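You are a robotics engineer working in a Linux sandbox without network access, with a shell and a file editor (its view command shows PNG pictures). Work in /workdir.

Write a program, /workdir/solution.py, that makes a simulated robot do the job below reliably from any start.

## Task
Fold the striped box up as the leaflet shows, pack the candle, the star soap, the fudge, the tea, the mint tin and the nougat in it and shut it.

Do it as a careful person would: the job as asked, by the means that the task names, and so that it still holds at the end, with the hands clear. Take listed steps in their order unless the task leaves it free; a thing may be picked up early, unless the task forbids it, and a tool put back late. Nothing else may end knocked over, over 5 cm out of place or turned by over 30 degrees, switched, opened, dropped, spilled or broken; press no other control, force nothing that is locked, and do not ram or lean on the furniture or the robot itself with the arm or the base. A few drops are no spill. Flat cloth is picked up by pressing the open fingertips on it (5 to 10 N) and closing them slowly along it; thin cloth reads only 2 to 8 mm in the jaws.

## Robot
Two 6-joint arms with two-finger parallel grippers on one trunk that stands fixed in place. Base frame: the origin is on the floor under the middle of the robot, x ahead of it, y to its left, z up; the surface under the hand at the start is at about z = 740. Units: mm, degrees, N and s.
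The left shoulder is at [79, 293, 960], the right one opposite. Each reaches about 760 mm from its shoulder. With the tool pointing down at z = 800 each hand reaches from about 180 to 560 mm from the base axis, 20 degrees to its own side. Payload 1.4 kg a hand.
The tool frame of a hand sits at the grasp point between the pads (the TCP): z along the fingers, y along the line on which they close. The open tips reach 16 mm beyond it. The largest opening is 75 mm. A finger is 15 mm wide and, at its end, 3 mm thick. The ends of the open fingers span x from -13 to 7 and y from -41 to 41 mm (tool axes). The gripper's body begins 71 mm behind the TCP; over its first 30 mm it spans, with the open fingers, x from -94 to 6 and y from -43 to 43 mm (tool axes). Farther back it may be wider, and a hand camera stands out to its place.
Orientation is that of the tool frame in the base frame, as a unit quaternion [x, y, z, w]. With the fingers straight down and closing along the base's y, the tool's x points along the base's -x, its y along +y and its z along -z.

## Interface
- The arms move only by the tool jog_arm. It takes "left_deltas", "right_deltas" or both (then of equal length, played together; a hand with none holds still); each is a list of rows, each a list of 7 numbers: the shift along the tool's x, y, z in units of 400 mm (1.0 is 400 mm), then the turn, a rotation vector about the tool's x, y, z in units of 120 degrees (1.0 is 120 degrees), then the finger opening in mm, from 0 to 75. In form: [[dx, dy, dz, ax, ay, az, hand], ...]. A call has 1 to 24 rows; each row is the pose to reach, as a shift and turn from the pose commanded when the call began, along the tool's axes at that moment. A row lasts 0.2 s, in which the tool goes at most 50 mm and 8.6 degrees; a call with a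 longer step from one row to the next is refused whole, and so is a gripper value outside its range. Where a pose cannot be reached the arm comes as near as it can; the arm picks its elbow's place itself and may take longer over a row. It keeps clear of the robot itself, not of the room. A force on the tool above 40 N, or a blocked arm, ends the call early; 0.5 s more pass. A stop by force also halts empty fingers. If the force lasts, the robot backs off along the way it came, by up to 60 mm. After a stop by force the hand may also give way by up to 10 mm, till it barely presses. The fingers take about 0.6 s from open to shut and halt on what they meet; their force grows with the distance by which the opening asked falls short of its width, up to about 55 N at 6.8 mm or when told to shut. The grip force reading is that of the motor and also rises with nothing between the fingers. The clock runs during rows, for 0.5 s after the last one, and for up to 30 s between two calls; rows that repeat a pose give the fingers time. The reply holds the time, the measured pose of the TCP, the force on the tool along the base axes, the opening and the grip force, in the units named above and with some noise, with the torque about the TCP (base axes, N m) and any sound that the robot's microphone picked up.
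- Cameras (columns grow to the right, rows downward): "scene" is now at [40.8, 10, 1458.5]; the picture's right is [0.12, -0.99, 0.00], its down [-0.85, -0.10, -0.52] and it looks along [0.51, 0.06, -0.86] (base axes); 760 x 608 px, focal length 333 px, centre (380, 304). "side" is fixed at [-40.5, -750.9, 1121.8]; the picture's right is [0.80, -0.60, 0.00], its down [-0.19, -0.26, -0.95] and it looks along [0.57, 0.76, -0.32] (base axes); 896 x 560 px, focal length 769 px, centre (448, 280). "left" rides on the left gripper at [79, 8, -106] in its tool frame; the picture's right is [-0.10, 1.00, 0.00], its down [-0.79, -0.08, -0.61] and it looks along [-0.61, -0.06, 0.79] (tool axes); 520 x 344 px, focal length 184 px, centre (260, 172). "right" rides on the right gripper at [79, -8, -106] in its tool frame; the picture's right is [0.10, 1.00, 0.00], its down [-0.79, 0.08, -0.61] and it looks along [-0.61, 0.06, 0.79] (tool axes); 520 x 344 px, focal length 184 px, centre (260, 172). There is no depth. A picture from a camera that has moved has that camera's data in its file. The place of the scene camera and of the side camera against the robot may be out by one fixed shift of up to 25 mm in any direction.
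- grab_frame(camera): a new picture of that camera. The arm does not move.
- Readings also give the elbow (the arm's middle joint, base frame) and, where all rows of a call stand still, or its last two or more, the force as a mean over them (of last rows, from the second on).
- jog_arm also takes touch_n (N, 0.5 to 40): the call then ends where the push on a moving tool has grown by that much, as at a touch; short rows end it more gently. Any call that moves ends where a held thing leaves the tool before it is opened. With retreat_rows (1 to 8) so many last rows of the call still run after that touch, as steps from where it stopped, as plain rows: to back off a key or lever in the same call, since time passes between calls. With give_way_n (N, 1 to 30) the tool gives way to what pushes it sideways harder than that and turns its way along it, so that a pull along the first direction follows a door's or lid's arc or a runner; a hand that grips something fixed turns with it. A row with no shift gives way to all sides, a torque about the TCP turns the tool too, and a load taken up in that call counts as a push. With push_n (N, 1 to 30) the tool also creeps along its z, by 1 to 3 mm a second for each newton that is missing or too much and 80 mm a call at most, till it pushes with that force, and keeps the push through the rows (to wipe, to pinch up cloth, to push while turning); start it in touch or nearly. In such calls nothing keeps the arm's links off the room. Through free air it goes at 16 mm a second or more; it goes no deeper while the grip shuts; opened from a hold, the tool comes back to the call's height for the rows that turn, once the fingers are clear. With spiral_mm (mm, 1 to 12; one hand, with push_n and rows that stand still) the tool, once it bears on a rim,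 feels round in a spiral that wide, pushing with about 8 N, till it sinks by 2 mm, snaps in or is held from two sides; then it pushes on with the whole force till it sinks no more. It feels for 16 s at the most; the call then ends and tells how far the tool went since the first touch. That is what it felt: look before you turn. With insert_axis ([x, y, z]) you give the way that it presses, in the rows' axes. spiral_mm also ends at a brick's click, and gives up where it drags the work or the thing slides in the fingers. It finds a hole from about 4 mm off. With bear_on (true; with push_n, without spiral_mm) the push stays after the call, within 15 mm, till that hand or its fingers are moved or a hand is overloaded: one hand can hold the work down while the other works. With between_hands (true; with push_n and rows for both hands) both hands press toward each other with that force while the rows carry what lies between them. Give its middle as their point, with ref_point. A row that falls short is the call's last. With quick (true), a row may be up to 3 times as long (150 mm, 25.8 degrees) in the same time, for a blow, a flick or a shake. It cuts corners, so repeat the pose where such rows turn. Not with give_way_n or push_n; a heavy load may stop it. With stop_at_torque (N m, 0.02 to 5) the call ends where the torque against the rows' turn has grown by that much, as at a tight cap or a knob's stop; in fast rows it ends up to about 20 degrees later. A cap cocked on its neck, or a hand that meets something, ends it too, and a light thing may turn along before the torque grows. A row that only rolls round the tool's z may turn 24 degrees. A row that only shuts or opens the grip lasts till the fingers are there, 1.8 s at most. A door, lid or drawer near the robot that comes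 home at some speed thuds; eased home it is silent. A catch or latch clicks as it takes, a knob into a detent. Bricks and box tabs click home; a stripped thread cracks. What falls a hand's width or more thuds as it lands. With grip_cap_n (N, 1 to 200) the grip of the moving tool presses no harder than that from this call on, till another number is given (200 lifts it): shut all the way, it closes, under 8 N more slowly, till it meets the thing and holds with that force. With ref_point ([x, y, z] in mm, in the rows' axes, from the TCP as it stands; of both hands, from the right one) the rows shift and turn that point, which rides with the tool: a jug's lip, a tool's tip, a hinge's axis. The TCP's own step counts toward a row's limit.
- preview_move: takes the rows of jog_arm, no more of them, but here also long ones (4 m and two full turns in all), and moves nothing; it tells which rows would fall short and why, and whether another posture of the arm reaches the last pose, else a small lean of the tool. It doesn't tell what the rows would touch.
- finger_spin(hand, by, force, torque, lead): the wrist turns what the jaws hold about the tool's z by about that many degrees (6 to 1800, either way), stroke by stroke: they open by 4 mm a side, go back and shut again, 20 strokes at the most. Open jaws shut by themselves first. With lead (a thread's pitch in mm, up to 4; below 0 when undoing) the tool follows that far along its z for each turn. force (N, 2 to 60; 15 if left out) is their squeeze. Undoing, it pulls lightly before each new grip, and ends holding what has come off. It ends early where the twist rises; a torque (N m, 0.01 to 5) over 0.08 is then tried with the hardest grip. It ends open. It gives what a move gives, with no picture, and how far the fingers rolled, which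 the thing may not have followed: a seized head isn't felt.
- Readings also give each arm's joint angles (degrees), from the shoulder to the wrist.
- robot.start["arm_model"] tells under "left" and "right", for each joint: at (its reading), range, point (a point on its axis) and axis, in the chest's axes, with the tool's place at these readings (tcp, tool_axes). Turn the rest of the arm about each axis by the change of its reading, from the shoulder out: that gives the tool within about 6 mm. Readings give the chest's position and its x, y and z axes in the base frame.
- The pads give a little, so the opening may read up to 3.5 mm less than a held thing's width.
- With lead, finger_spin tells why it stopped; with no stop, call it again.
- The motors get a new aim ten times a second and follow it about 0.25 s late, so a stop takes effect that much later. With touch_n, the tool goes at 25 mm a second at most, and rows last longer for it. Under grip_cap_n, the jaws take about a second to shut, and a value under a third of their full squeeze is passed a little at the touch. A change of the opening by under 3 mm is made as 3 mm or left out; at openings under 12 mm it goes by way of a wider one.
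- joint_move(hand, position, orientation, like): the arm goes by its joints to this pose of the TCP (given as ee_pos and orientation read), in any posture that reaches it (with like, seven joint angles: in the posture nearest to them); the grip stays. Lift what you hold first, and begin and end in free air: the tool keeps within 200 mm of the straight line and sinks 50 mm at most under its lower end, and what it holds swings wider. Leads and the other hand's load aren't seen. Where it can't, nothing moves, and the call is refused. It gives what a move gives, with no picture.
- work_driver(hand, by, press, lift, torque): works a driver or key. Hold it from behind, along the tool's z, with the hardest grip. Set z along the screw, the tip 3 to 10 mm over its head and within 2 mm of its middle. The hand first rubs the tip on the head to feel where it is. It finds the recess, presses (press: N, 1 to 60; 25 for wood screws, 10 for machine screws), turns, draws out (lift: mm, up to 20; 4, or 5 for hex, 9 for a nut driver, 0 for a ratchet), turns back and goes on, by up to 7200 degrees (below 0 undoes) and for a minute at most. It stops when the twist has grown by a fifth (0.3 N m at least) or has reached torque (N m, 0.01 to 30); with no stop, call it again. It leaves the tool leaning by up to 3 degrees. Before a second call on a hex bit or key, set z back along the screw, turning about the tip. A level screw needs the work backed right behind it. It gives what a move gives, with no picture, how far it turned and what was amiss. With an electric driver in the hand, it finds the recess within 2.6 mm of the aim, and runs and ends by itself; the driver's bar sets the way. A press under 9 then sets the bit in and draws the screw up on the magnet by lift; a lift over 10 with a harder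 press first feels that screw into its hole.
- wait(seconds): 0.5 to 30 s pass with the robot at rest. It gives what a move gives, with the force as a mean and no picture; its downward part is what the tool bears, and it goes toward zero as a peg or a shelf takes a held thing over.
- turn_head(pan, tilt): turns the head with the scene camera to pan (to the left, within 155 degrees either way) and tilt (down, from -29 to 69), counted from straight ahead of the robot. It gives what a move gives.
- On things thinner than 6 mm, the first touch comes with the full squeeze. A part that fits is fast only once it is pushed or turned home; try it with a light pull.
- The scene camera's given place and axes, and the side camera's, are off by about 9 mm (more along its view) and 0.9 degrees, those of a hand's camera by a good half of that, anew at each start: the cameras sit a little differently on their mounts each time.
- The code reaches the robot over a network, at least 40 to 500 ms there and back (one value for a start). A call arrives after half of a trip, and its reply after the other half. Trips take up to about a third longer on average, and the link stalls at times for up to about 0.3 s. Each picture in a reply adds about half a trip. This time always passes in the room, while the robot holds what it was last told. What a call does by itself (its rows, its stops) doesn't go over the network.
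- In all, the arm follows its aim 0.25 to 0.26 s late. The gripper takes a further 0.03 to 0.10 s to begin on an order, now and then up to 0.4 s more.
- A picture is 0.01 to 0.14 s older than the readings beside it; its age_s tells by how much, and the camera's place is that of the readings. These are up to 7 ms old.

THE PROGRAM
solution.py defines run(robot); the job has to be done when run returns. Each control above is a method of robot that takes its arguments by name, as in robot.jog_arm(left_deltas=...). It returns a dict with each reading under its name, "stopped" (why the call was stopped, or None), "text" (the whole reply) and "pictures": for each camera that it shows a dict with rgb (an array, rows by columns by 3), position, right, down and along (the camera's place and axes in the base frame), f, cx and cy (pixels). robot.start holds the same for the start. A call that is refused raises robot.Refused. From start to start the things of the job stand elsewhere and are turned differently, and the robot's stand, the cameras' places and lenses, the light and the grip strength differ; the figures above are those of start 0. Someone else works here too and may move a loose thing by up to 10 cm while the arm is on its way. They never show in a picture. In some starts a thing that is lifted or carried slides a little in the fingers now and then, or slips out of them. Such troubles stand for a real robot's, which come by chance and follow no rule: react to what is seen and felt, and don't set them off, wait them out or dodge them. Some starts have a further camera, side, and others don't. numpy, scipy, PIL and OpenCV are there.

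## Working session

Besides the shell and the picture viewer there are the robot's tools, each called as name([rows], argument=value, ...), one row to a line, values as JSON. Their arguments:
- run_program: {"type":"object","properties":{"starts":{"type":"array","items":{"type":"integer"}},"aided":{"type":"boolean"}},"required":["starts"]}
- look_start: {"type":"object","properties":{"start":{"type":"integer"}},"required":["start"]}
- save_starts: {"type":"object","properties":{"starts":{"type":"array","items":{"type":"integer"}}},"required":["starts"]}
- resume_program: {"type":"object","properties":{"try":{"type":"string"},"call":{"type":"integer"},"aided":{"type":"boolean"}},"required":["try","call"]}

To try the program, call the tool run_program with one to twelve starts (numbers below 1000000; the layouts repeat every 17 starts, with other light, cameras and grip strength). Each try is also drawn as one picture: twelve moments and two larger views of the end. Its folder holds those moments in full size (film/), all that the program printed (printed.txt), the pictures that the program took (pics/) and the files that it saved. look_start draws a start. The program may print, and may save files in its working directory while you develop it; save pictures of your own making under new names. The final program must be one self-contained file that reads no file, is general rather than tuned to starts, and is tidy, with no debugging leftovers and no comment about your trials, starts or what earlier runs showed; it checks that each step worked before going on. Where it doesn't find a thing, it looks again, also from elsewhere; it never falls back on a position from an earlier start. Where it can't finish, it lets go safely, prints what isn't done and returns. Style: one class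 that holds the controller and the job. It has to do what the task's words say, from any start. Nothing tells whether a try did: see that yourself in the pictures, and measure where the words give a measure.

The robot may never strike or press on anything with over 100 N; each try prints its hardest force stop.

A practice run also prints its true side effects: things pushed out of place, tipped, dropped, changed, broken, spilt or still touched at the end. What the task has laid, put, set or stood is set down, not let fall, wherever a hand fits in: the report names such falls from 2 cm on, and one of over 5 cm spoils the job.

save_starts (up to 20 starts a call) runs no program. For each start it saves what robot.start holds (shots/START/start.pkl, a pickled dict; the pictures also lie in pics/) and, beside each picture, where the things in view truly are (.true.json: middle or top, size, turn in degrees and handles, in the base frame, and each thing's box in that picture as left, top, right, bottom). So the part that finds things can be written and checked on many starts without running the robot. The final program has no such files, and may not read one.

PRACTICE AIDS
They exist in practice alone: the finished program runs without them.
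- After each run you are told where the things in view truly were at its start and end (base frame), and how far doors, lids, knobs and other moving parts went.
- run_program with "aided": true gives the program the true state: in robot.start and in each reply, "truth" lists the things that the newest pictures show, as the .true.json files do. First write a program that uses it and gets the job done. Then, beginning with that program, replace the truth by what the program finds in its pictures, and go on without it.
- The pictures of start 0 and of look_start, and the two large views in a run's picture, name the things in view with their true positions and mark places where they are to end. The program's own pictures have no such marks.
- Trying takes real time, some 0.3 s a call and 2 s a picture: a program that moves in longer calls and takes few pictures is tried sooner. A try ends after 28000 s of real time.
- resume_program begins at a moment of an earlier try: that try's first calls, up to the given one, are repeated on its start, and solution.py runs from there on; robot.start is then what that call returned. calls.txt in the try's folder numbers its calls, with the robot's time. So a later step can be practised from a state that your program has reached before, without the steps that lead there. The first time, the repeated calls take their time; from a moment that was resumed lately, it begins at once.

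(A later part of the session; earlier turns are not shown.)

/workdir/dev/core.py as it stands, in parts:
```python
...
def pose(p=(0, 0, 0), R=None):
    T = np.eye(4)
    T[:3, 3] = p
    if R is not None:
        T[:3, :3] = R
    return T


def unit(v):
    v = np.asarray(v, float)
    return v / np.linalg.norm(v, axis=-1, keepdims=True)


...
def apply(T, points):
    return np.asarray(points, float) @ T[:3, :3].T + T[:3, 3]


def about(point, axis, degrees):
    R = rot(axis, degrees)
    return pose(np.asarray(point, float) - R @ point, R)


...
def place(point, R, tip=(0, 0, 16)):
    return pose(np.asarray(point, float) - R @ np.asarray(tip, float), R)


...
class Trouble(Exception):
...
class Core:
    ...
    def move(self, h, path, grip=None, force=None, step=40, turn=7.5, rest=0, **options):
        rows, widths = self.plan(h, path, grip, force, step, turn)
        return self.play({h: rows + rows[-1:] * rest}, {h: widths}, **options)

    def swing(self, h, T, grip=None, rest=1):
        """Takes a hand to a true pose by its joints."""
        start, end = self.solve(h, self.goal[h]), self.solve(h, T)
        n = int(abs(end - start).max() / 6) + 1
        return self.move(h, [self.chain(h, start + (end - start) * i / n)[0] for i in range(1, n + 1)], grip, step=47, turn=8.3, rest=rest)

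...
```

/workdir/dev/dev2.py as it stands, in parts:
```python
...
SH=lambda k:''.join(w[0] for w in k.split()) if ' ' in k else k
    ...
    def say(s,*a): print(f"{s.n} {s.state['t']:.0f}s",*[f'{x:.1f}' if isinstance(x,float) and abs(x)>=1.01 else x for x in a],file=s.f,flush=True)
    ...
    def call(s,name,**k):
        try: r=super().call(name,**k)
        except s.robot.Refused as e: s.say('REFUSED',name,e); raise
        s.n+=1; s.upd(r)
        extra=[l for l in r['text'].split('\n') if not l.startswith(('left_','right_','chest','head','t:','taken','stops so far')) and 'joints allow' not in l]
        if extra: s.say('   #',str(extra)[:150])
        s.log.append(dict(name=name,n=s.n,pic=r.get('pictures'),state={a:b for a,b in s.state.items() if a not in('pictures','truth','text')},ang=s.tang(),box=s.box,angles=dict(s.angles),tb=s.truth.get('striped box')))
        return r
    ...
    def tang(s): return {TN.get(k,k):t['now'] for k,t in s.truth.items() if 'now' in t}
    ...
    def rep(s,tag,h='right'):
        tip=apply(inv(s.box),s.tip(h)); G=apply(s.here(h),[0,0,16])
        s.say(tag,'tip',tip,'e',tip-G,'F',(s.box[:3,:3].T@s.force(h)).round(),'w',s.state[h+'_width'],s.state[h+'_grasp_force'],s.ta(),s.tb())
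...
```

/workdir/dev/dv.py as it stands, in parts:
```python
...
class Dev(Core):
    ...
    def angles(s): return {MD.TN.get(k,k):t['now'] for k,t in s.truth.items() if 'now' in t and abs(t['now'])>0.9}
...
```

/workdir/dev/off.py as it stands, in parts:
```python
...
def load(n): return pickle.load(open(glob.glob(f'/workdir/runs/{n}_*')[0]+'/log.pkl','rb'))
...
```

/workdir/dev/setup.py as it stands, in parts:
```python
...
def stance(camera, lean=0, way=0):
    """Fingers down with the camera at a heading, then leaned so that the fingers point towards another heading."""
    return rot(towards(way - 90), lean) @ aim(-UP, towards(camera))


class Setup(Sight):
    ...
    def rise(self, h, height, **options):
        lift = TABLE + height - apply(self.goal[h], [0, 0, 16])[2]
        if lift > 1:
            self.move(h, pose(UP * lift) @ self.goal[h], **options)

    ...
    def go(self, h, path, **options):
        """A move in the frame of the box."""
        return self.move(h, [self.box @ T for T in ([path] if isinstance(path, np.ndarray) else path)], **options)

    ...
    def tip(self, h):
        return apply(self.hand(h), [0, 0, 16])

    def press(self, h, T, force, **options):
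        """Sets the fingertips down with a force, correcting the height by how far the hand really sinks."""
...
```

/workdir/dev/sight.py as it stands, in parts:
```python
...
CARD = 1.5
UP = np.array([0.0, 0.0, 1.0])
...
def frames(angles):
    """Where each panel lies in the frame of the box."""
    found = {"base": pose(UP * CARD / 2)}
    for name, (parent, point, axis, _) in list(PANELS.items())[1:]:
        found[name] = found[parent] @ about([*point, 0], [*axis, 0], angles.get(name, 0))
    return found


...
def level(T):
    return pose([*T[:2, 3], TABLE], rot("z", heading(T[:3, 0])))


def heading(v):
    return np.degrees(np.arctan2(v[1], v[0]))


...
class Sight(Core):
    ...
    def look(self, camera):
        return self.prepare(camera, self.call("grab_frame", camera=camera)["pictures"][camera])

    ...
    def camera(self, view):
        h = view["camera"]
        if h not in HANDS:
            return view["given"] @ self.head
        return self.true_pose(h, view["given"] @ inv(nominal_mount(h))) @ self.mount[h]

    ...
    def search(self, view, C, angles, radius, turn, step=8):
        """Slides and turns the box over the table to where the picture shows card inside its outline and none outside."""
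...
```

```bash
cd /workdir; cat dev/setup.py; cat dev/fold.py; cat dev/dev2.py
```

```text
from sight import *

MAP_CORNER, MAP_SIZE, MAP_CELL = np.array([0, -800]), (900, 1500), 3
PARKED = {"left": (280, 280, 980), "right": (250, -520, 980)}
MIDDLE = np.array([0.0, 60.0, 0.0])


def towards(degrees):
    return np.array([cos(degrees), sin(degrees), 0])


def wrap(degrees):
    return (degrees + 180) % 360 - 180


def stance(camera, lean=0, way=0):
    """Fingers down with the camera at a heading, then leaned so that the fingers point towards another heading."""
    return rot(towards(way - 90), lean) @ aim(-UP, towards(camera))


class Setup(Sight):
    # Free moves

    def reachable(self, h, T, margin=3):
        C, q = self.command(h, T, np.zeros(3))
        body = apply(C, [(x, y, z) for x in (-94, 6) for y in (-43, 43) for z in (-70, -100)] + [(-44, 0, -166)])
        return self.margin(h, q) > margin and body[:, 0].min() > 189

    def rise(self, h, height, **options):
        lift = TABLE + height - apply(self.goal[h], [0, 0, 16])[2]
        if lift > 1:
            self.move(h, pose(UP * lift) @ self.goal[h], **options)

    def park(self, h):
        self.rise(h, 110)
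        self.swing(h, pose(PARKED[h], DOWN), rest=0)

    # Finding things

    def survey(self):
        """With both arms out of the way: the blank, the table's front edge and what stands on the table."""
        for h in HANDS:
            self.park(h)
        for pan, tilt in (None, None), (-10, 60), (-25, 55), (10, 55):
            if pan is not None:
                self.call("turn_head", pan=pan, tilt=tilt)
            view = self.look("scene")
            fit = self.find_blank(view)
            if fit:
                self.box = level(self.camera(view) @ inv(fit["C"]))
                self.stands.append(self.box)
                self.note_sighting(view, fit)
                return view
        raise Trouble("the flat box wasn't found")

    def chart(self, view):
        chroma, lit = (self.from_above(view, view[key], MAP_CORNER, MAP_SIZE, scale=MAP_CELL) for key in ("chroma", "lit"))
        table = ((np.linalg.norm(chroma, axis=2) < 0.06) & (lit > 0.5)).astype(np.uint8)
        table = cv2.morphologyEx(table, cv2.MORPH_OPEN, np.ones((3, 3)))
        card = np.zeros_like(table)
        for *_, outline in PANELS.values():
            cv2.fillPoly(card, [self.cells(apply(self.box, np.c_[outline, np.zeros(len(outline))]))[:, ::-1]], 1)
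        card = cv2.dilate(card, np.ones((7, 7)))
        span = slice(*self.cells([(0, -500), (0, 150)])[:, 1])
        self.edge = MAP_CORNER[0] + MAP_CELL * np.percentile(table[:, span].argmax(0), 35)
        wood = (chroma[..., 0] - chroma[..., 1] > 0.33) & (lit > 0.5)
        taken = ((table == 0) & (card == 0) | wood).astype(np.uint8)
        taken[:self.cells([(self.edge + 12, 0)])[0, 0]] = 0
        self.free = cv2.distanceTransform(1 - cv2.morphologyEx(taken, cv2.MORPH_OPEN, np.ones((5, 5))), cv2.DIST_L2, 3) * MAP_CELL

    @staticmethod
    def cells(points):
        return np.round((np.asarray(points)[..., :2] - MAP_CORNER) / MAP_CELL).astype(np.int32)

    def room(self, points):
        """How far the nearest of the points is from what stands on the table."""
        cells = np.clip(self.cells(points), 0, np.array(self.free.shape) - 1)
        return self.free[cells[..., 0], cells[..., 1]].min(-1)

    def calibrate(self, posts):
        """Looks at the flat blank from several hand poses; the arms' readings are some degrees off until then."""
        for h, (x, y, z, *turn) in posts:
            T = place([x, y, TABLE + z], stance(*turn))
            if not self.reachable(h, T):
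                continue
            other = HANDS[h == "left"]
            if np.linalg.norm(self.goal[other][:3, 3] - PARKED[other]) > 60:
                self.park(other)
            self.swing(h, T, grip=75, rest=2)
            view = self.look(h)
            known = sum(seen["camera"] == h for seen, *_ in self.sightings)
            C = self.search(view, inv(self.box) @ self.camera(view), {}, 48 if known else 96, 6 if known else 12)
            fit = self.fit(view, C, {}, (30, 30, 20, 5, 5, 5), reaches=(20, 14, 9, 6, 4, 3, 3))
            if fit["share"] > 0.8 and fit["count"] > 50:
                self.note_fingertips(view)
                self.note_sighting(view, fit)
                self.adjust()
            else:
                self.say("cal skipped", h, fit["share"], fit["count"])

    # Sliding the box

    def go(self, h, path, **options):
        """A move in the frame of the box."""
        return self.move(h, [self.box @ T for T in ([path] if isinstance(path, np.ndarray) else path)], **options)

    def here(self, h):
        return inv(self.box) @ self.goal[h]

    def tip(self, h):
        return apply(self.hand(h), [0, 0, 16])

    def press(self, h, T, force, **options):
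        """Sets the fingertips down with a force, correcting the height by how far the hand really sinks."""
        self.move(h, T, step=15)
        for _ in range(4):
            self.move(h, T, force=-UP * force, rest=1, **options)
            gap = self.tip(h)[2] - apply(T, [0, 0, 16])[2] + 0.15 * force
            if abs(gap) < 1.2:
                break
            T = pose(UP * gap) @ T
        return T

    def move_both(self, paths, forces, rest=1):
        rows = {}
        for h, path in paths.items():
            rows[h] = [self.command(h, T, force)[0] for T, force in zip(path, forces[h])]
            rows[h] += rows[h][-1:] * rest
            self.goal[h], self.load[h] = path[-1], forces[h][-1]
        return self.play(rows)

    def finger(self, h, spots, leans=(0, 15, 25, 35, 42)):
        """The least leaning turn of the shut hand in which it reaches all the spots."""
        base = self.arm[h]["base"]
        way = heading(np.mean(spots, 0) - base)
        for lean in leans:
            for camera in (way + 90, way - 90, way + 180) if lean > 20 else (way + 180, way + 90, way - 90):
                R = stance(camera, lean, way)
                if all(self.reachable(h, place(spot + UP * z, R)) for spot in spots for z in (0, 60)):
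                    return R
        return None

    def drag(self, spots, stops, force=9):
        """Slides the box through the stops, with fingertips pressed on the given spots of it."""
        stands = [self.box]
        for stop in stops:
            start = stands[-1]
            count = int(max(np.linalg.norm(apply(stop, MIDDLE) - apply(start, MIDDLE)) / 14, abs(wrap(heading(stop[:3, 0]) - heading(start[:3, 0]))) / 5)) + 1
            stands += [blend(start @ pose(MIDDLE), stop @ pose(MIDDLE), (i + 1) / count) @ pose(-MIDDLE) for i in range(count)]
        tracks = {h: np.array([apply(T, [*spot[:2], CARD]) for T in stands]) for h, spot in spots.items()}
        if len(spots) > 1 and ((tracks["left"] - tracks["right"])[:, 1].min() < 150 or any(
                track[:, 0].min() < self.edge + 25 or self.room(track) < 28 for track in tracks.values())):
            return False
        turns = {h: self.finger(h, track, (25, 35, 42) if len(spots) > 1 and h == "left" else (0, 15, 25, 35, 42)) for h, track in tracks.items()}
        if any(R is None for R in turns.values()):
            return False
        paths, forces = {}, {}
        for h, track in tracks.items():
            self.rise(h, 70)
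            self.swing(h, place(track[0] + UP * 60, turns[h]), grip=0, rest=0)
            T = self.press(h, place(track[0], turns[h]), force)
            paths[h] = [pose(spot - track[0]) @ T for spot in track[1:]]
            forces[h] = unit(np.diff(track, axis=0) + 1e-9) * 0.3 * force - UP * force
        self.move_both(paths, forces, rest=2)
        self.say("drag", spots)
        self.move_both({h: [self.hand(h), pose(UP * 15) @ self.hand(h), pose(UP * 50) @ self.hand(h)] for h in spots},
                       {h: [-UP * force, 0 * UP, 0 * UP] for h in spots}, rest=0)
        self.box = stands[-1]
        return True

    def berth(self, yaws, wish, footprint, least=0):
        """The place for the box's middle, nearest to the wish, where it has room at all these yaws."""
        spots = np.stack(np.meshgrid(np.arange(280, 520, 6), np.arange(-400, -100, 6), [0]), -1).reshape(-1, 3)
        room = np.min([self.room(spots[:, None] + (footprint - MIDDLE) @ rot("z", yaw).T) for yaw in yaws], 0)
        cost = np.linalg.norm(spots[:, :2] - wish, axis=1) + 40 * np.maximum(16 - room, 0) + 4 * np.maximum(least - spots[:, 0], 0)
        return spots[cost.argmin()] + UP * TABLE

    def square(self):
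        """Slides and turns the flat blank till it lies straight before the right arm, its front wall to the left."""
        outline = RIM[1][::3]
        stand = lambda middle, yaw: pose(middle, rot("z", yaw)) @ pose(-MIDDLE)
        wish = (max(385, self.edge + 172), -255)
        pads = [np.r_[np.mean(panel[3], 0), 0] for name, panel in PANELS.items() if name != "top"]
        pairs = sorted(((a, b) for a in pads for b in pads), key=lambda pair: -np.linalg.norm(pair[0] - pair[1]))
        home = self.berth([180], wish, outline, self.edge + 165)
        for _ in range(12):
            middle, yaw = apply(self.box, MIDDLE), heading(self.box[:3, 0])
            turn = wrap(180 - yaw)
            self.say("square", middle, yaw, home, self.edge)
            if abs(turn) < 4 and np.linalg.norm(middle - home) < 16:
                return
            step = np.clip(turn, -48, 48)
            pivot = self.berth(yaw + np.linspace(0, step, 7), home[:2], outline, self.edge + 70)
            stops = [stand(pivot, yaw), stand(pivot, yaw + step)] + [stand(home, 180)] * int(step == turn)
            if abs(turn) < 4:
                self.drag({"right": MIDDLE}, [stand(home, yaw)])
            elif not any(self.drag(dict(zip(HANDS, pair)), stops) for pair in pairs):
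                self.drag({"right": MIDDLE}, stops[:1])
            view = self.survey()
            self.chart(view)
        raise Trouble("the blank couldn't be laid straight")

    def prepare_work(self):
        for h in HANDS:
            self.sync(h)
        view = self.survey()
        self.calibrate([("right", post) for post in ((330, -380, 170, 270), (300, -260, 150, 180), (340, -140, 130, 100))]
                       + [("left", post) for post in ((320, 60, 170, 90, 10, 270), (300, 0, 140, 170, 20, 300), (400, -40, 130, 60, 25, 315))])
        self.chart(view)
        self.square()
        self.calibrate([("left", post) for post in ((330, -110, 80, 40, 38, 305), (420, -60, 80, 215, 38, 315), (400, 90, 170, 100), (330, -90, 90, 125, 18, 305))]
                       + [("right", post) for post in ((380, -120, 80, 180, 30, 90), (280, -150, 70, 95, 25, 180), (420, -220, 70, 270, 35, 0),
                                                       (360, -380, 80, 180, 25, 270), (290, -300, 70, 270, 20, 180), (430, -260, 60, 100))])
from setup import *


def rest_angle(folded):
    """A crease keeps about this much of the angle that it was folded to."""
    return 0.6 * max(folded - 12, 0)


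def over_fold(wanted):
    return wanted / 0.6 + 12


class Fold(Setup):
    def locate(self, h, free=None, loose=12):
        """Updates the box's place, and the free angles, from a picture."""
        view = self.look(h)
        C = inv(self.box) @ self.camera(view)
        pivot = apply(inv(self.box), self.tip(h)) * [1, 1, 0] if h in HANDS else np.zeros(3)
        spread = (loose, loose, 1, 0.3, 0.3, loose / 4)
        fits = [self.fit(view, C, self.angles, spread, free, pivot, (22, 14, 9, 6, 4, 3, 3))]
        if fits[0]["share"] < 0.85:
            fits.append(self.fit(view, self.search(view, C, self.angles, 40, 9), self.angles, spread, free, pivot))
        fit = max(fits, key=lambda fit: fit["share"])
        moved = C @ inv(fit["C"])
        self.say("  see", h, f"{fit['share']:.2f}", fit["count"], apply(moved, pivot) - pivot, f"{heading(moved[:3, 0]):.1f}",
                 *(f"{k} {self.angles[k]:.0f}>{fit['angles'][k]:.0f}~{fit['sigma'][k]:.0f} ({self.tang().get(k)})" for k in free or {}))
        if fit["share"] < 0.6 or fit["count"] < 25:
            return None
        self.box = level(self.box @ moved)
        self.angles = fit["angles"]
        return fit

    def stroke(self, h, crease, out, length, camera, start, most, roll=42, dwell=2):
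        """One fingertip stands on the card while the other finger takes the panel's edge up and over.

        Returns the angle that the panel was brought to, as the opening tells it."""
        axis, R = np.cross(out, UP), aim(-UP, camera)
        inset = min(69 - length * cos(start), 54)
        foot = crease - out * inset + UP * CARD
        hand = lambda lean, width: about(foot, axis, lean) @ place(foot + out * width / 2, R)
        width = inset + length * cos(start)
        opening = min(width + 14, 75)
        tilted = lambda w: about(foot + out * w / 2, axis, -2 * (start < 8)) @ hand(0, w) @ pose([0, 0, 0.7])
        ready = tilted(width if start < 25 else opening - 5)
        self.go(h, pose(UP * (length * sin(start) + 12)) @ ready, grip=opening, grip_cap_n=200)
        lift = inv(self.box) @ self.press(h, self.box @ ready, 16) @ inv(ready)
        down = lift @ tilted(width)
        self.go(h, down, force=-UP * 16, grip=width - (9 if start < 35 else 2), rest=4 if start < 35 else 1, grip_cap_n=8)
        self.rep("closed")
        if start < 25 and self.state[h + "_width"] < width - 6:
            reached, path, widths = start, [down], [width]
        else:
            leans = np.linspace(0, roll, int(roll / 6.5) + 1)[1:]
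            slopes = np.degrees(np.arcsin(np.minimum(sin(start) + inset / length * sin(leans), max(sin(80), sin(start)))))
            widths = list(inset * cos(leans) + length * cos(slopes))
            path = [lift @ hand(lean, w) for lean, w in zip(leans, widths)]
            self.go(h, path, force=-UP * 16, grip=[w - 6 * (start < 35) for w in widths])
            self.rep("rolled")
            if start > 8 and most > roll + slopes[-1]:
                beyond = most > 90 + roll
                last = inset * sin(most) / sin(most - roll) if beyond else inset * cos(roll) + length * cos(most - roll)
                closing = list(np.linspace(widths[-1], last, int((widths[-1] - last) / 5) + 2)[1:])
                self.go(h, [lift @ hand(roll, w) for w in closing], force=[-UP * 24] * len(closing), grip=closing, rest=dwell, grip_cap_n=25 if start > 30 else 12)
                self.rep(f"shut {last:.0f}")
                back = closing[-2::-2] + widths[-1:]
                self.go(h, [lift @ hand(roll, w) for w in back], force=-UP * 14, grip=back, grip_cap_n=200)
            reached = most
        self.go(h, path[-2::-1] + [lift @ hand(0, 73)], force=-UP * 8, grip=[min(w + 10, 75) for w in widths[-2::-1]] + [75], grip_cap_n=200)
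        self.go(h, [lift @ pose(UP * 3) @ hand(0, 73), pose(UP * 75) @ hand(0, 73)], force=[0 * UP] * 2, rest=1)
        return reached

    def raise_side(self, end):
        name, out = end + " side", np.array([1.0 if end == "near" else -1.0, 0, 0])
        camera = np.array([0, 1.0, 0])
        self.rise("right", 80)
        self.swing("right", self.box @ place(out * 100 + UP * 80, aim(-UP, camera)), grip=75)
        self.locate("right", {name: 3})
        for _ in range(9):
            start = self.angles[name]
            if start > 84:
                return
            most = 50 if start < 8 else 132 if start < 60 else over_fold(90)
            reached = self.stroke("right", out * 91, out, 52, camera, start, most)
            self.angles[name] = max(start, rest_angle(reached if start > 30 else min(reached, start + 55)))
            self.locate("right", {name: 15})
        raise Trouble(f"the {name} didn't come up")
import pickle,os,sys,time,traceback
import numpy as np
from sight import *
np.set_printoptions(precision=1,suppress=True,linewidth=220)
TN={'right side':'near side','left side':'far side','right front ear':'near front ear','left front ear':'far front ear','right back ear':'near back ear','left back ear':'far back ear','front wall':'front','wall top':'top','inner wall':'inner','back wall':'back','lid':'lid','lid flap':'flap','right lid wing':'near wing','left lid wing':'far wing'}
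SH=lambda k:''.join(w[0] for w in k.split()) if ' ' in k else k
def dev(Base):
  class Dev(Base):
    def __init__(s,robot,resume=None):
        s.log=[]; s.n=0; s.truth={}; s.f=open('log.txt','a'); s.robot=robot; s.state=robot.start
        if resume: s.__dict__.update(pickle.load(open(f'/workdir/state/{resume}.pkl','rb')))
        else: super().__init__(robot)
        s.upd(robot.start)
    def keep(s,name):
        os.makedirs('/workdir/state',exist_ok=True); s.say('KEEP',name,s.n)
        pickle.dump({k:v for k,v in s.__dict__.items() if k not in('robot','log','f','state')},open(f'/workdir/state/{name}.pkl','wb'))
    def say(s,*a): print(f"{s.n} {s.state['t']:.0f}s",*[f'{x:.1f}' if isinstance(x,float) and abs(x)>=1.01 else x for x in a],file=s.f,flush=True)
    def upd(s,r):
        for t in r.get('truth',[]): s.truth[t['name'].replace('striped box ','')]=t
    def call(s,name,**k):
        try: r=super().call(name,**k)
        except s.robot.Refused as e: s.say('REFUSED',name,e); raise
        s.n+=1; s.upd(r)
        extra=[l for l in r['text'].split('\n') if not l.startswith(('left_','right_','chest','head','t:','taken','stops so far')) and 'joints allow' not in l]
        if extra: s.say('   #',str(extra)[:150])
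        s.log.append(dict(name=name,n=s.n,pic=r.get('pictures'),state={a:b for a,b in s.state.items() if a not in('pictures','truth','text')},ang=s.tang(),box=s.box,angles=dict(s.angles),tb=s.truth.get('striped box')))
        return r
    def save(s): pickle.dump((s.log,{k:getattr(s,k,None) for k in ('offset','mount','head','tint','arm','free','edge')}),open('log.pkl','wb'))
    def tang(s): return {TN.get(k,k):t['now'] for k,t in s.truth.items() if 'now' in t}
    def ta(s): return ' '.join(f'{SH(k)}={v:.0f}' for k,v in s.tang().items() if abs(v)>1.5)
    def tb(s):
        t=s.truth.get('striped box'); return t and f"[{t['centre'][0]:.0f} {t['centre'][1]:.0f} {t['centre'][2]-741:.0f} y{t['yaw']:.0f} t{t['tilt']}]"
    def rep(s,tag,h='right'):
        tip=apply(inv(s.box),s.tip(h)); G=apply(s.here(h),[0,0,16])
        s.say(tag,'tip',tip,'e',tip-G,'F',(s.box[:3,:3].T@s.force(h)).round(),'w',s.state[h+'_width'],s.state[h+'_grasp_force'],s.ta(),s.tb())
  return Dev
def runner(Base,job,resume=None):
    def run(robot):
        b=dev(Base)(robot,resume)
        try: job(b)
        except Exception: b.say(traceback.format_exc()[-500:])
        finally: b.save()
    return run
```

View /workdir/start0/pics/000_scene.png

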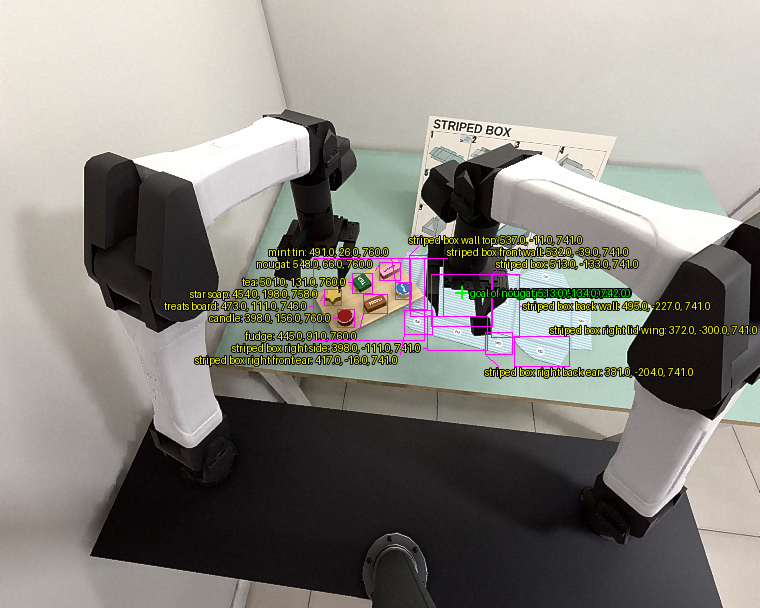

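```bash
cd /workdir; ls v | head -50; ls runs; tail -40 runs/022_start12/log.txt | cut -c1-220; cat shots/12/pics/000_scene.true.json | head -c 2500
```

```text
a.png
b.png
c.png
d.png
m.png
002_start3
003_start8
004_start12
005_start8
006_start12
007_start12
008_start12
009_start12
010_start12
011_start12
012_start12
013_start11
013_start12
013_start9
014_start12
015_start12
016_start12
017_start12
018_start12
019_start12
020_start12
020_start14
020_start3
021_start12
022_start12
80 228s   see right 0.98 126 [-0.5 -0.6  0.2] -0.2
84 238s closed tip [-108.1   -1.    -1.1] e [ 0.4 -1.  -1.9] F [-4. -2. 18.] w 71.3 10.5  [394 -194 0 y177 t0]
85 240s rolled tip [-91.5   0.2  19.3] e [ 6.   0.2 -3.4] F [ 5. -0. 21.] w 57.6 0.0 fs=7 [394 -194 0 y177 t0]
88 244s   see right 0.98 124 [-3.4 -0.8  0.8] 0.2 far side 7>6~3 (6.6)
92 254s closed tip [-106.6   -1.8   -1.2] e [ 1.6 -1.8 -2. ] F [ 0.  0. 15.] w 70.2 6.7 fs=7 [395 -194 0 y177 t0]
93 257s rolled tip [-93.4  -1.2  18.9] e [ 3.3 -1.2 -3.3] F [ 1. -0. 15.] w 55.8 2.5 fs=61 [392 -194 0 y178 t0]
96 260s   see right 1.00 113 [2.3 0.9 0.8] 0.1 far side 28>28~2 (28.1)
101 272s closed tip [-100.3   -0.1    0.4] e [ 2.2 -0.1 -1.9] F [-0.  1. 15.] w 67.0 5.4 fs=29 [392 -194 0 y178 t0]
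102 274s rolled tip [-84.3   0.1  16.9] e [ 2.6  0.1 -3.1] F [-3.  1. 11.] w 47.5 0.1 fs=89 [391 -194 0 y178 t0]
103 276s shut 19 tip [-71.4  -0.7   3.8] e [ 3.7 -0.7 -5.5] F [-3.  3. 18.] w 17.6 0.1 fs=125 [391 -194 0 y178 t0]
107 281s   see right 0.99 106 [ 4.4 -3.   0.8] 0.5 far side 63>63~2 (63.3)
112 289s closed tip [-75.2  -2.4   0.7] e [ 5.1 -2.4 -2.4] F [-2. -0. 14.] w 65.9 0.0 fs=69 [389 -193 0 y178 t0]
113 291s rolled tip [-57.1  -1.   14.8] e [ 4.5 -1.  -3.3] F [ 9. -1. 24.] w 42.5 0.0 fs=125 [390 -193 0 y178 t0]
114 294s shut 35 tip [-53.   -0.5   9.3] e [ 6.  -0.5 -6.3] F [ 6. -1. 26.] w 35.3 0.1 fs=133 [391 -193 0 y178 t0]
118 298s   see right 0.99 113 [-2.6  0.4  0.7] 0.1 far side 74>74~2 (74.0)
123 305s closed tip [-67.   -1.5   0.4] e [ 4.2 -1.5 -2.1] F [-4. -1. 17.] w 68.0 0.1 fs=77 [391 -193 0 y178 t0]
124 307s rolled tip [-49.6  -0.2  16.4] e [ 5.7 -0.2 -3.2] F [ 8. -0. 23.] w 46.8 0.0 fs=127 [393 -193 0 y178 t0]
126 317s shut 42 tip [-46.    0.1  11.4] e [ 6.6  0.1 -5.8] F [ 5. -0. 26.] w 41.0 0.1 fs=133 [394 -193 0 y178 t0]
130 322s   see right 0.98 119 [-2.7  0.6  0.7] -0.1 far side 78>77~2 (77.8)
135 328s closed tip [-65.3  -0.3   0.6] e [ 4.3 -0.3 -2.2] F [-4. -1. 15.] w 63.4 0.0 fs=82 [394 -193 0 y178 t0]
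136 331s rolled tip [-50.3   0.8  17.1] e [ 4.9  0.8 -2.9] F [ 8. -1. 26.] w 49.0 0.1 fs=124 [395 -193 0 y178 t0]
142 360s shut 42 tip [-46.1   0.8  12.6] e [ 6.5  0.8 -4.9] F [ 4. -0. 24.] w 40.3 0.0 fs=134 [396 -193 0 y178 t0]
146 364s   see right 0.98 116 [-2.5  0.2  0.6] -0.2 far side 79>78~1 (78.6)
147 395s waited tip [-71.    0.8  74. ] e [-0.   1.  -2.5] F [-1. -1. -1.] w 73.1 0.1 fs=79 [397 -193 0 y178 t0]
{"time_s": 0.0, "things": [{"name": "striped box", "centre": [349.0, -190.0, 741.0], "size": [182.0, 139.0, 2.0], "yaw": 172.0, "tilt": 0, "foot_top_z": [740.0, 742.0], "box": [413, 287, 468, 352]}, {"name": "candle", "centre": [415.0, 219.0, 759.0], "size": [37.0, 37.0, 20.0], "yaw": 26.0, "tilt": 0, "foot_top_z": [749.0, 769.0], "box": [279, 289, 295, 305]}, {"name": "striped box inside", "top": [349.0, -192.0, 742.0], "size": [156.0, 106.0], "yaw": 172.0}, {"name": "star soap", "centre": [479.0, 247.0, 758.0], "size": [44.0, 42.0, 18.0], "yaw": 13.0, "tilt": 0, "foot_top_z": [749.0, 767.0], "box": [272, 272, 288, 285]}, {"name": "fudge", "centre": [444.0, 144.0, 758.0], "size": [52.0, 26.0, 19.0], "yaw": 109.0, "tilt": 0, "foot_top_z": [749.0, 768.0], "box": [305, 279, 327, 295]}, {"name": "tea", "centre": [509.0, 170.0, 759.0], "size": [38.0, 38.0, 20.0], "yaw": 28.0, "tilt": 0, "foot_top_z": [749.0, 769.0], "box": [299, 259, 317, 276]}, {"name": "mint tin", "centre": [474.0, 70.0, 758.0], "size": [39.0, 39.0, 18.0], "yaw": 10.0, "tilt": 0, "foot_top_z": [749.0, 767.0], "box": [336, 270, 351, 285]}, {"name": "nougat", "centre": [539.0, 96.0, 758.0], "size": [52.0, 24.0, 18.0], "yaw": 116.0, "tilt": 0, "foot_top_z": [749.0, 767.0], "box": [325, 251, 345, 266]}, {"name": "striped box front wall", "centre": [363.0, -96.0, 741.0], "moves": "turns", "axis": [0.99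, -0.15, 0.0], "pivot": [359.0, -122.0, 741.0], "now": -0.0, "shut_open": [90.0, 0.0], "box": [392, 284, 416, 347]}, {"name": "striped box wall top", "centre": [367.0, -68.0, 741.0], "moves": "turns", "axis": [0.99, -0.15, 0.0], "pivot": [367.0, -70.0, 741.0], "now": -0.0, "shut_open": [90.0, 0.0], "box": [391, 284, 398, 344]}, {"name": "striped box inner wall", "centre": [371.0, -40.0, 741.0], "handles": [[374.0, -22.0, 741.0]], "moves": "turns", "axis": [0.99, -0.15, 0.0], "pivot": [368.0, -65.0, 741.0], "now": -0.0, "shut_open": [90.0, 0.0], "box": [371, 284, 396, 343]}, {"name": "striped box right front ear", "centre": [248.0, -78.0, 741.0], "handles": [[255.0, -56.0, 741.0]], "moves": "turns", "axis": [0.99, -0.15, 0.0], "pivot": [243.0, -107.0, 741.0], "now": -0.0, "shut_open": [90.0, 0.0], "box": [389, 345, 414, 366]}, {"name": "striped box right side", "centre": [233.0, -173.0, 741.0], "moves": "turns", "axis": [0.15, 0.99, 0.0], "pivot": [259.0, -177.0, 741.0], "now": -0.0, "shut_open": [90.0, 0.0], "box": [412, 347, 468, 373]}, {"name": "treats board", "centre": [477.0, 157.0, 744.0], "siz
```

```bash
cd /workdir; cat > dev/fold.py <<'EOF_FILE'
from setup import *

U, V = np.array([1.0, 0, 0]), np.array([0, 1.0, 0])
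SIGN = {"near": 1, "far": -1, "front": -1, "back": 1}


def rest_angle(folded):
    """A crease keeps about this much of the angle that it was folded to."""
    return 0.65 * max(folded - 13, 0)


def over_fold(wanted):
    return wanted / 0.65 + 13


class Fold(Setup):
    def locate(self, h, free=None, loose=12):
        """Updates the box's place, and the free angles, from a picture."""
        view = self.look(h)
        C = inv(self.box) @ self.camera(view)
        pivot = apply(inv(self.box), self.tip(h)) * [1, 1, 0] if h in HANDS else np.zeros(3)
        spread = (loose, loose, 1, 0.3, 0.3, loose / 4)
        fits = [self.fit(view, C, self.angles, spread, free, pivot, (22, 14, 9, 6, 4, 3, 3))]
        if fits[0]["share"] < 0.85:
            fits.append(self.fit(view, self.search(view, C, self.angles, 40, 9), self.angles, spread, free, pivot))
        fit = max(fits, key=lambda fit: fit["share"])
        moved = C @ inv(fit["C"])
        self.say("  see", h, f"{fit['share']:.2f}", fit["count"], apply(moved, pivot) - pivot, f"{heading(moved[:3, 0]):.1f}",
                 *(f"{self.short(k)} {self.angles[k]:.0f}>{fit['angles'][k]:.0f}~{fit['sigma'][k]:.0f}({self.tang().get(k, 999):.0f})" for k in free or {}))
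        if fit["share"] < 0.6 or fit["count"] < 25:
            return None
        self.box = level(self.box @ moved)
        self.angles = fit["angles"]
        return fit

    def approach(self, h, T, height=85, grip=None):
        """Brings a hand high over a pose that is given in the frame of the box."""
        self.rise(h, height)
        self.swing(h, self.box @ pose(UP * (height - apply(T, [0, 0, 16])[2])) @ T, grip=grip)

    def hold_down(self, h, spot, R, force, height=85):
        T = place(spot, R)
        self.approach(h, T, height, grip=0)
        self.press(h, self.box @ T, force)

    def let_up(self, h, height=85):
        self.move(h, [self.hand(h), pose(UP * 8) @ self.hand(h)], force=[self.load[h] * UP, 0 * UP])
        self.rise(h, height)

    def settle(self, h, tolerance=2.5):
        """Pushes harder till the soft arm has come as far as it was sent."""
        for _ in range(3):
            miss = (apply(self.goal[h], [0, 0, 16]) - self.tip(h)) * [1, 1, 0]
            if np.linalg.norm(miss) < tolerance:
                break
            self.move(h, self.goal[h], force=self.load[h] + 0.3 * miss, rest=1)

    def stroke(self, h, crease, out, length, camera, start, most, roll=42):
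        """One fingertip stands on the card while the other finger takes the panel's edge up and over.

        Returns the angle that the panel was brought to."""
        axis, R = np.cross(out, UP), aim(-UP, camera)
        inset = min(69 - length * cos(start), 54)
        foot = crease - out * inset + UP * CARD
        hand = lambda lean, width: about(foot, axis, lean) @ place(foot + out * width / 2, R)
        width = inset + length * cos(start)
        opening = min(width + 14, 75)
        tilted = lambda w: about(foot + out * w / 2, axis, -2 * (start < 8)) @ hand(0, w) @ pose([0, 0, 0.7])
        ready = tilted(width if start < 25 else opening - 5)
        self.go(h, pose(UP * (length * sin(start) + 12)) @ ready, grip=opening, grip_cap_n=200)
        lift = inv(self.box) @ self.press(h, self.box @ ready, 16) @ inv(ready)
        down = lift @ tilted(width)
        self.go(h, down, force=-UP * 16, grip=width - (9 if start < 35 else 2), rest=4 if start < 35 else 1, grip_cap_n=8)
        if start < 25 and self.state[h + "_width"] < width - 6:
            reached, path, widths = start, [down], [width]
        else:
            leans = np.linspace(0, roll, int(roll / 6.5) + 1)[1:]
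            slopes = np.degrees(np.arcsin(np.minimum(sin(start) + inset / length * sin(leans), max(sin(80), sin(start)))))
            widths = list(inset * cos(leans) + length * cos(slopes))
            path = [lift @ hand(lean, w) for lean, w in zip(leans, widths)]
            self.go(h, path, force=-UP * 16, grip=[w - 6 * (start < 35) for w in widths])
            if start > 4 and most > roll + slopes[-1]:
                beyond = most > 90 + roll
                last = inset * sin(most) / sin(most - roll) if beyond else inset * cos(roll) + length * cos(most - roll)
                closing = list(np.linspace(widths[-1], last, int((widths[-1] - last) / 5) + 2)[1:])
                self.go(h, [lift @ hand(roll, w) for w in closing], force=[-UP * 24] * len(closing), grip=closing,
                        rest=16 if most > 100 else 2, grip_cap_n=25 if start > 30 else 12)
                self.rep(f"shut {last:.0f}", h)
                back = closing[-2::-2] + widths[-1:]
                self.go(h, [lift @ hand(roll, w) for w in back], force=-UP * 14, grip=back, grip_cap_n=200)
            reached = most
        self.go(h, path[-2::-1] + [lift @ hand(0, 73)], force=-UP * 8, grip=[min(w + 10, 75) for w in widths[-2::-1]] + [75], grip_cap_n=200)
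        self.go(h, [lift @ pose(UP * 3) @ hand(0, 73), pose(UP * 75) @ hand(0, 73)], force=[0 * UP] * 2, rest=1)
        return reached

    def raise_side(self, end):
        name, out = end + " side", U * SIGN[end]
        self.approach("right", place(out * 100, aim(-UP, V)), 80, grip=75)
        self.locate("right", {name: 3})
        for _ in range(9):
            start = self.angles[name]
            if start > 77:
                return
            most = 50 if start < 4 else 132 if start < 55 else 139
            reached = self.stroke("right", out * 91, out, 52, V, start, most)
            self.angles[name] = max(start, rest_angle(reached if start > 20 else min(reached, start + 55)))
            self.locate("right", {name: 15})
        raise Trouble(f"the {name} didn't come up")

    def sweep_ear(self, end, row, R, most):
        """The shut right hand pushes an ear round its crease from outside."""
        name = f"{end} {row} ear"
        section = np.array([(x, y, 0) for x in (-19, 6) for y in (-9, 9)]) @ R.T
        turns = np.linspace(self.angles[name] - 25, most, 14)
        path, forces = [], []
        for turn in turns:
            T = frames({**self.angles, name: turn})[name]
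            spot = apply(T, [125 * SIGN[end], (67.2 + 36) * SIGN[row], 0])
            inward = unit(T[:3, 2] * [1, 1, 0])
            touch = np.exp(section @ inward / 2)
            path.append(place(spot - touch @ section / touch.sum() * [1, 1, 0], R))
            forces.append(self.box[:3, :3] @ inward * 0.012 * max(turn - self.angles[name], 0))
        self.approach("right", path[0], 75, grip=0)
        self.go("right", path[0], step=20)
        self.go("right", path[1:], force=forces[1:], rest=1)
        self.rep("swept")
        self.settle("right")
        self.call("wait", seconds=3)
        self.rep("settled")
        self.angles[name] = max(self.angles[name], rest_angle(most))
        back = [T for T, turn in zip(path, turns) if turn > self.angles[name] - 25][-2::-1]
        self.go("right", back)
        self.rise("right", 85, rest=1)

    def fold_ears(self, row, R, wanted, least):
        for end in "far", "near":
            name, extra = f"{end} {row} ear", 0
            for _ in range(4):
                if self.angles[name] > least:
                    break
                self.sweep_ear(end, row, R, over_fold(wanted) + extra)
                self.locate("right", {name: 15, end + " side": 8}, 4)
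                extra += wanted - self.angles[name]
            else:
                raise Trouble(f"the {name} didn't fold")

    def front_ears(self):
        self.hold_down("left", [0, -160, CARD], stance(0, 40, 90), 18)
        self.rep("holder", "left")
        self.fold_ears("front", stance(0), 80, 68)
        self.let_up("left")
EOF_FILE
python3 - <<'EOF_PY'
import re
s=open('/workdir/dev/dev2.py').read()
s=s.replace("    def tang(s):","    def short(s,k): return SH(k)\n    def tang(s):")
open('/workdir/dev/dev2.py','w').write(s)
EOF_PY
cat dev/mont.py
```

```text
import sys,glob,cv2,numpy as np
def mont(files,cols,scale,out='/workdir/v/m.png',crop=None):
    ims=[]
    for f in files:
        im=cv2.imread(f) if isinstance(f,str) else f
        if crop: im=im[crop[1]:crop[3],crop[0]:crop[2]]
        im=cv2.resize(im,None,fx=scale,fy=scale,interpolation=cv2.INTER_AREA if scale<1 else cv2.INTER_CUBIC)
        if isinstance(f,str): cv2.putText(im,f.split('/')[-1][:-4],(3,14),0,0.5,(0,0,255),1)
        ims.append(im)
    h=max(i.shape[0] for i in ims); w=max(i.shape[1] for i in ims)
    ims=[cv2.copyMakeBorder(i,0,h-i.shape[0],0,w-i.shape[1],0) for i in ims]
    while len(ims)%cols: ims.append(ims[0]*0)
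    cv2.imwrite(out,np.vstack([np.hstack(ims[i:i+cols]) for i in range(0,len(ims),cols)]))
if __name__=='__main__':
    run=glob.glob(f'/workdir/runs/{sys.argv[1]}_*')[0]; fs=sorted(glob.glob(f'{run}/pics/*{sys.argv[2]}.png'))
    a=sys.argv[5:]; sl=slice(*[int(x) if x else None for x in a[0].split(':')]) if a else slice(None)
    crop=[int(x) for x in a[1].split(',')] if len(a)>1 else None
    print(len(fs)); mont(fs[sl],int(sys.argv[3]),float(sys.argv[4]),crop=crop)
```

resume_program(try="runs/021_start12", call=76, aided=true)

```text
start 12: the program ran to its end; ended at 296 s after 39 calls; force stops 1, the hardest at 40 N; side effects: treats left side is still touched; picture: runs/023_start12/film.png
truly, at the start (base frame, mm): striped box middle [349.0, -190.0, 741.0], turned 172.0 degrees; candle middle [415.0, 219.0, 759.0], turned 26.0 degrees; striped box inside top [349.0, -192.0, 742.0], turned 172.0 degrees; star soap middle [479.0, 247.0, 758.0], turned 13.0 degrees; fudge middle [444.0, 144.0, 758.0], turned 109.0 degrees; tea middle [509.0, 170.0, 759.0], turned 28.0 degrees; mint tin middle [474.0, 70.0, 758.0], turned 10.0 degrees; nougat middle [539.0, 96.0, 758.0], turned 116.0 degrees; striped box front wall middle [363.0, -96.0, 741.0], turned to -0.0 degrees (shut 90.0, open 0.0); striped box wall top middle [367.0, -68.0, 741.0], turned to -0.0 degrees (shut 90.0, open 0.0); striped box inner wall middle [371.0, -40.0, 741.0], turned to -0.0 degrees (shut 90.0, open 0.0); striped box right front ear middle [248.0, -78.0, 741.0], turned to -0.0 degrees (shut 90.0, open 0.0); striped box right side middle [233.0, -173.0, 741.0], turned to -0.0 degrees (shut 90.0, open 0.0); treats board middle [477.0, 157.0, 744.0], turned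 22.0 degrees; striped box left front ear middle [479.0, -112.0, 741.0], turned to -0.0 degrees (shut 90.0, open 0.0); striped box left side middle [465.0, -207.0, 741.0], turned to -0.0 degrees (shut 90.0, open 0.0)
truly, at the end (base frame, mm): striped box middle [381.0, -194.0, 741.0], turned 180.0 degrees; candle middle [415.0, 219.0, 759.0], turned 26.0 degrees; striped box inside top [381.0, -195.0, 742.0], turned 180.0 degrees; star soap middle [479.0, 247.0, 758.0], turned 13.0 degrees; fudge middle [444.0, 144.0, 758.0], turned 109.0 degrees; tea middle [509.0, 170.0, 759.0], turned 28.0 degrees; mint tin middle [474.0, 70.0, 758.0], turned 10.0 degrees; nougat middle [539.0, 96.0, 758.0], turned 116.0 degrees; striped box left side middle [460.0, -194.0, 764.0], turned to 116.9 degrees (shut 90.0, open 0.0); striped box left front ear middle [461.0, -98.0, 764.0], turned to -0.1 degrees (shut 90.0, open 0.0); striped box left back ear middle [460.0, -289.0, 764.0], turned to 0.1 degrees (shut 90.0, open 0.0); striped box front wall middle [381.0, -98.0, 741.0], turned to 0.2 degrees (shut 90.0, open 0.0); striped box back wall middle [380.0, -289.0, 741.0], turned to -0.0 degrees (shut 90.0, open 0.0); striped box wall top middle [382.0, -70.0, 741.0], turned to -0.1 degrees (shut 90.0, open 0.0); striped box inner wall middle [382.0, -42.0, 741.0], turned to 0.1 degrees (shut 90.0, open 0.0); striped box right side middle [264.0, -193.0, 741.0], turned to 0.1 degrees (shut 90.0, open 0.0)
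truly, parts that move: striped box front wall turns from 90 (shut) to 0 (open) degrees: -0 at the start, -0 to 0.2 on the way, 0.2 at the end; striped box wall top turns from 90 (shut) to 0 (open) degrees: -0 at the start, -0.1 to -0 on the way, -0.1 at the end; striped box inner wall turns from 90 (shut) to 0 (open) degrees: -0 at the start, -0 to 0.1 on the way, 0.1 at the end; striped box right front ear turns from 90 (shut) to 0 (open) degrees: -0 at the start, -0 to -0 on the way, -0 at the end; striped box right side turns from 90 (shut) to 0 (open) degrees: -0 at the start, -0 to 0.1 on the way, 0.1 at the end; striped box left front ear turns from 90 (shut) to 0 (open) degrees: -0 at the start, -0.1 to 0.1 on the way, -0.1 at the end; striped box left side turns from 90 (shut) to 0 (open) degrees: -0 at the start, -0 to 125.4 on the way, 116.9 at the end; striped box back wall turns from 90 (shut) to 0 (open) degrees: -0 at the start, -0 to 0.1 on the way, -0 at the end
```

```bash
cd /workdir; cut -c1-230 runs/023_start12/log.txt
```

```text
80 228s   see right 0.99 128 [-1.2 -0.8  0.5] -0.0 fs 0>-1~2(0)
88 244s   see right 0.98 125 [-1.5 -0.5  0.8] 0.1 fs 24>2~3(3)
96 260s   see right 0.99 121 [3.4 0.4 0.7] 0.4 fs 24>25~2(25)
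103 280s shut 16 tip [-72.2  -2.5   3.5] e [ 3.1 -2.5 -4.7] F [-3.  2. 14.] w 15.5 0.1 fs=125 [388 -193 0 y178 t0]
107 285s   see right 0.97 100 [ 3.7 -2.5  0.6] 0.1 fs 77>68~2(70)
114 295s    # ['stopped in row 2 (right hand): the force on the tool passed its limit at 40 N (the readings are from after the stop); the commanded pose is now the 
115 296s ^^^^^^^^^^^^^^^^^^^^^^^^^^^^^^^^^^^^^^^^^^^^^^^^^^^^^
  File "/workdir/dev/core.py", line 228, in move
    return self.play({h: rows + rows[-1:] * rest}, {h: widths}, **options)
           ~~~~~~~~~^^^^^^^^^^^^^^^^^^^^^^^^^^^^^^^^^^^^^^^^^^^^^^^^^^^^^^
  File "/workdir/dev/core.py", line 202, in play
    raise Trouble(why)
core.Trouble: stopped in row 2 (right hand): the force on the tool passed its limit at 40 N (the readings are from after the stop); the commanded pose is now the measured one
```

```bash
cd /workdir; python3 - <<'EOF_PY'
s=open('dev/fold.py').read()
s=s.replace("force=[-UP * 24] * len(closing)","force=[-UP * (22 if start < 50 else 15)] * len(closing)")
s=s.replace('''            reached = self.stroke("right", out * 91, out, 52, V, start, most)
''','''            try:
                reached = self.stroke("right", out * 91, out, 52, V, start, most)
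            except Trouble:
                self.withdraw("right")
                self.approach("right", place(out * 100, aim(-UP, V)), 80, grip=75)
                reached = most
''')
s=s.replace('''    def settle(self''','''    def withdraw(self, h, height=85):
        """After a stop: draws the hand back along its fingers while it opens, and takes it up."""
        self.move(h, self.goal[h] @ pose([0, 0, -30]), grip=[min(self.grip[h] + 20, 75)], step=6, grip_cap_n=200)
        self.rise(h, height)

    def settle(self''')
open('dev/fold.py','w').write(s)
EOF_PY
```

```text
(no output)
```

resume_program(try="runs/021_start12", call=76, aided=true)

```text
start 12: the program ran to its end; ended at 477 s after 134 calls; force stops 0; side effects: treats inner is still touched; picture: runs/024_start12/film.png
truly, at the start (base frame, mm): striped box middle [349.0, -190.0, 741.0], turned 172.0 degrees; candle middle [415.0, 219.0, 759.0], turned 26.0 degrees; striped box inside top [349.0, -192.0, 742.0], turned 172.0 degrees; star soap middle [479.0, 247.0, 758.0], turned 13.0 degrees; fudge middle [444.0, 144.0, 758.0], turned 109.0 degrees; tea middle [509.0, 170.0, 759.0], turned 28.0 degrees; mint tin middle [474.0, 70.0, 758.0], turned 10.0 degrees; nougat middle [539.0, 96.0, 758.0], turned 116.0 degrees; striped box front wall middle [363.0, -96.0, 741.0], turned to -0.0 degrees (shut 90.0, open 0.0); striped box wall top middle [367.0, -68.0, 741.0], turned to -0.0 degrees (shut 90.0, open 0.0); striped box inner wall middle [371.0, -40.0, 741.0], turned to -0.0 degrees (shut 90.0, open 0.0); striped box right front ear middle [248.0, -78.0, 741.0], turned to -0.0 degrees (shut 90.0, open 0.0); striped box right side middle [233.0, -173.0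, 741.0], turned to -0.0 degrees (shut 90.0, open 0.0); treats board middle [477.0, 157.0, 744.0], turned 22.0 degrees; striped box left front ear middle [479.0, -112.0, 741.0], turned to -0.0 degrees (shut 90.0, open 0.0); striped box left side middle [465.0, -207.0, 741.0], turned to -0.0 degrees (shut 90.0, open 0.0)
truly, at the end (base frame, mm): striped box middle [412.0, -200.0, 741.0], turned 176.0 degrees; candle middle [415.0, 219.0, 759.0], turned 26.0 degrees; striped box inside top [412.0, -201.0, 742.0], turned 176.0 degrees; star soap middle [479.0, 247.0, 758.0], turned 13.0 degrees; fudge middle [444.0, 144.0, 758.0], turned 109.0 degrees; tea middle [509.0, 170.0, 759.0], turned 28.0 degrees; mint tin middle [474.0, 70.0, 758.0], turned 10.0 degrees; nougat middle [539.0, 96.0, 758.0], turned 116.0 degrees; striped box inner wall middle [424.0, -49.0, 741.0], turned to 0.1 degrees (shut 90.0, open 0.0); striped box wall top middle [422.0, -77.0, 741.0], turned to -0.1 degrees (shut 90.0, open 0.0); striped box right side middle [316.0, -193.0, 766.0], turned to 77.2 degrees (shut 90.0, open 0.0); striped box front wall middle [419.0, -105.0, 741.0], turned to -0.0 degrees (shut 90.0, open 0.0); striped box right back ear middle [309.0, -288.0, 766.0], turned to 0.2 degrees (shut 90.0, open 0.0); striped box right front ear middle [323.0, -97.0, 766.0], turned to 0.2 degrees (shut 90.0, open 0.0); striped box left front ear middle [515.0, -111.0, 766.0], turned to -0.6 degrees (shut 90.0, open 0.0); striped box back wall middle [405.0, -296.0, 741.0], turned to 0.0 degrees (shut 90.0, open 0.0)
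truly, parts that move: striped box front wall turns from 90 (shut) to 0 (open) degrees: -0 at the start, -0 to 0.5 on the way, -0 at the end; striped box wall top turns from 90 (shut) to 0 (open) degrees: -0 at the start, -0.1 to -0 on the way, -0.1 at the end; striped box inner wall turns from 90 (shut) to 0 (open) degrees: -0 at the start, -0 to 0.1 on the way, 0.1 at the end; striped box right front ear turns from 90 (shut) to 0 (open) degrees: -0 at the start, -0 to 0.4 on the way, 0.2 at the end; striped box right side turns from 90 (shut) to 0 (open) degrees: -0 at the start, -0 to 133.4 on the way, 77.2 at the end; striped box left front ear turns from 90 (shut) to 0 (open) degrees: -0 at the start, -5 to 0.1 on the way, -0.6 at the end; striped box left side turns from 90 (shut) to 0 (open) degrees: -0 at the start, -0 to 140.1 on the way, 78.9 at the end; striped box back wall turns from 90 (shut) to 0 (open) degrees: -0 at the start, -0 to 0.2 on the way, 0 at the end
```

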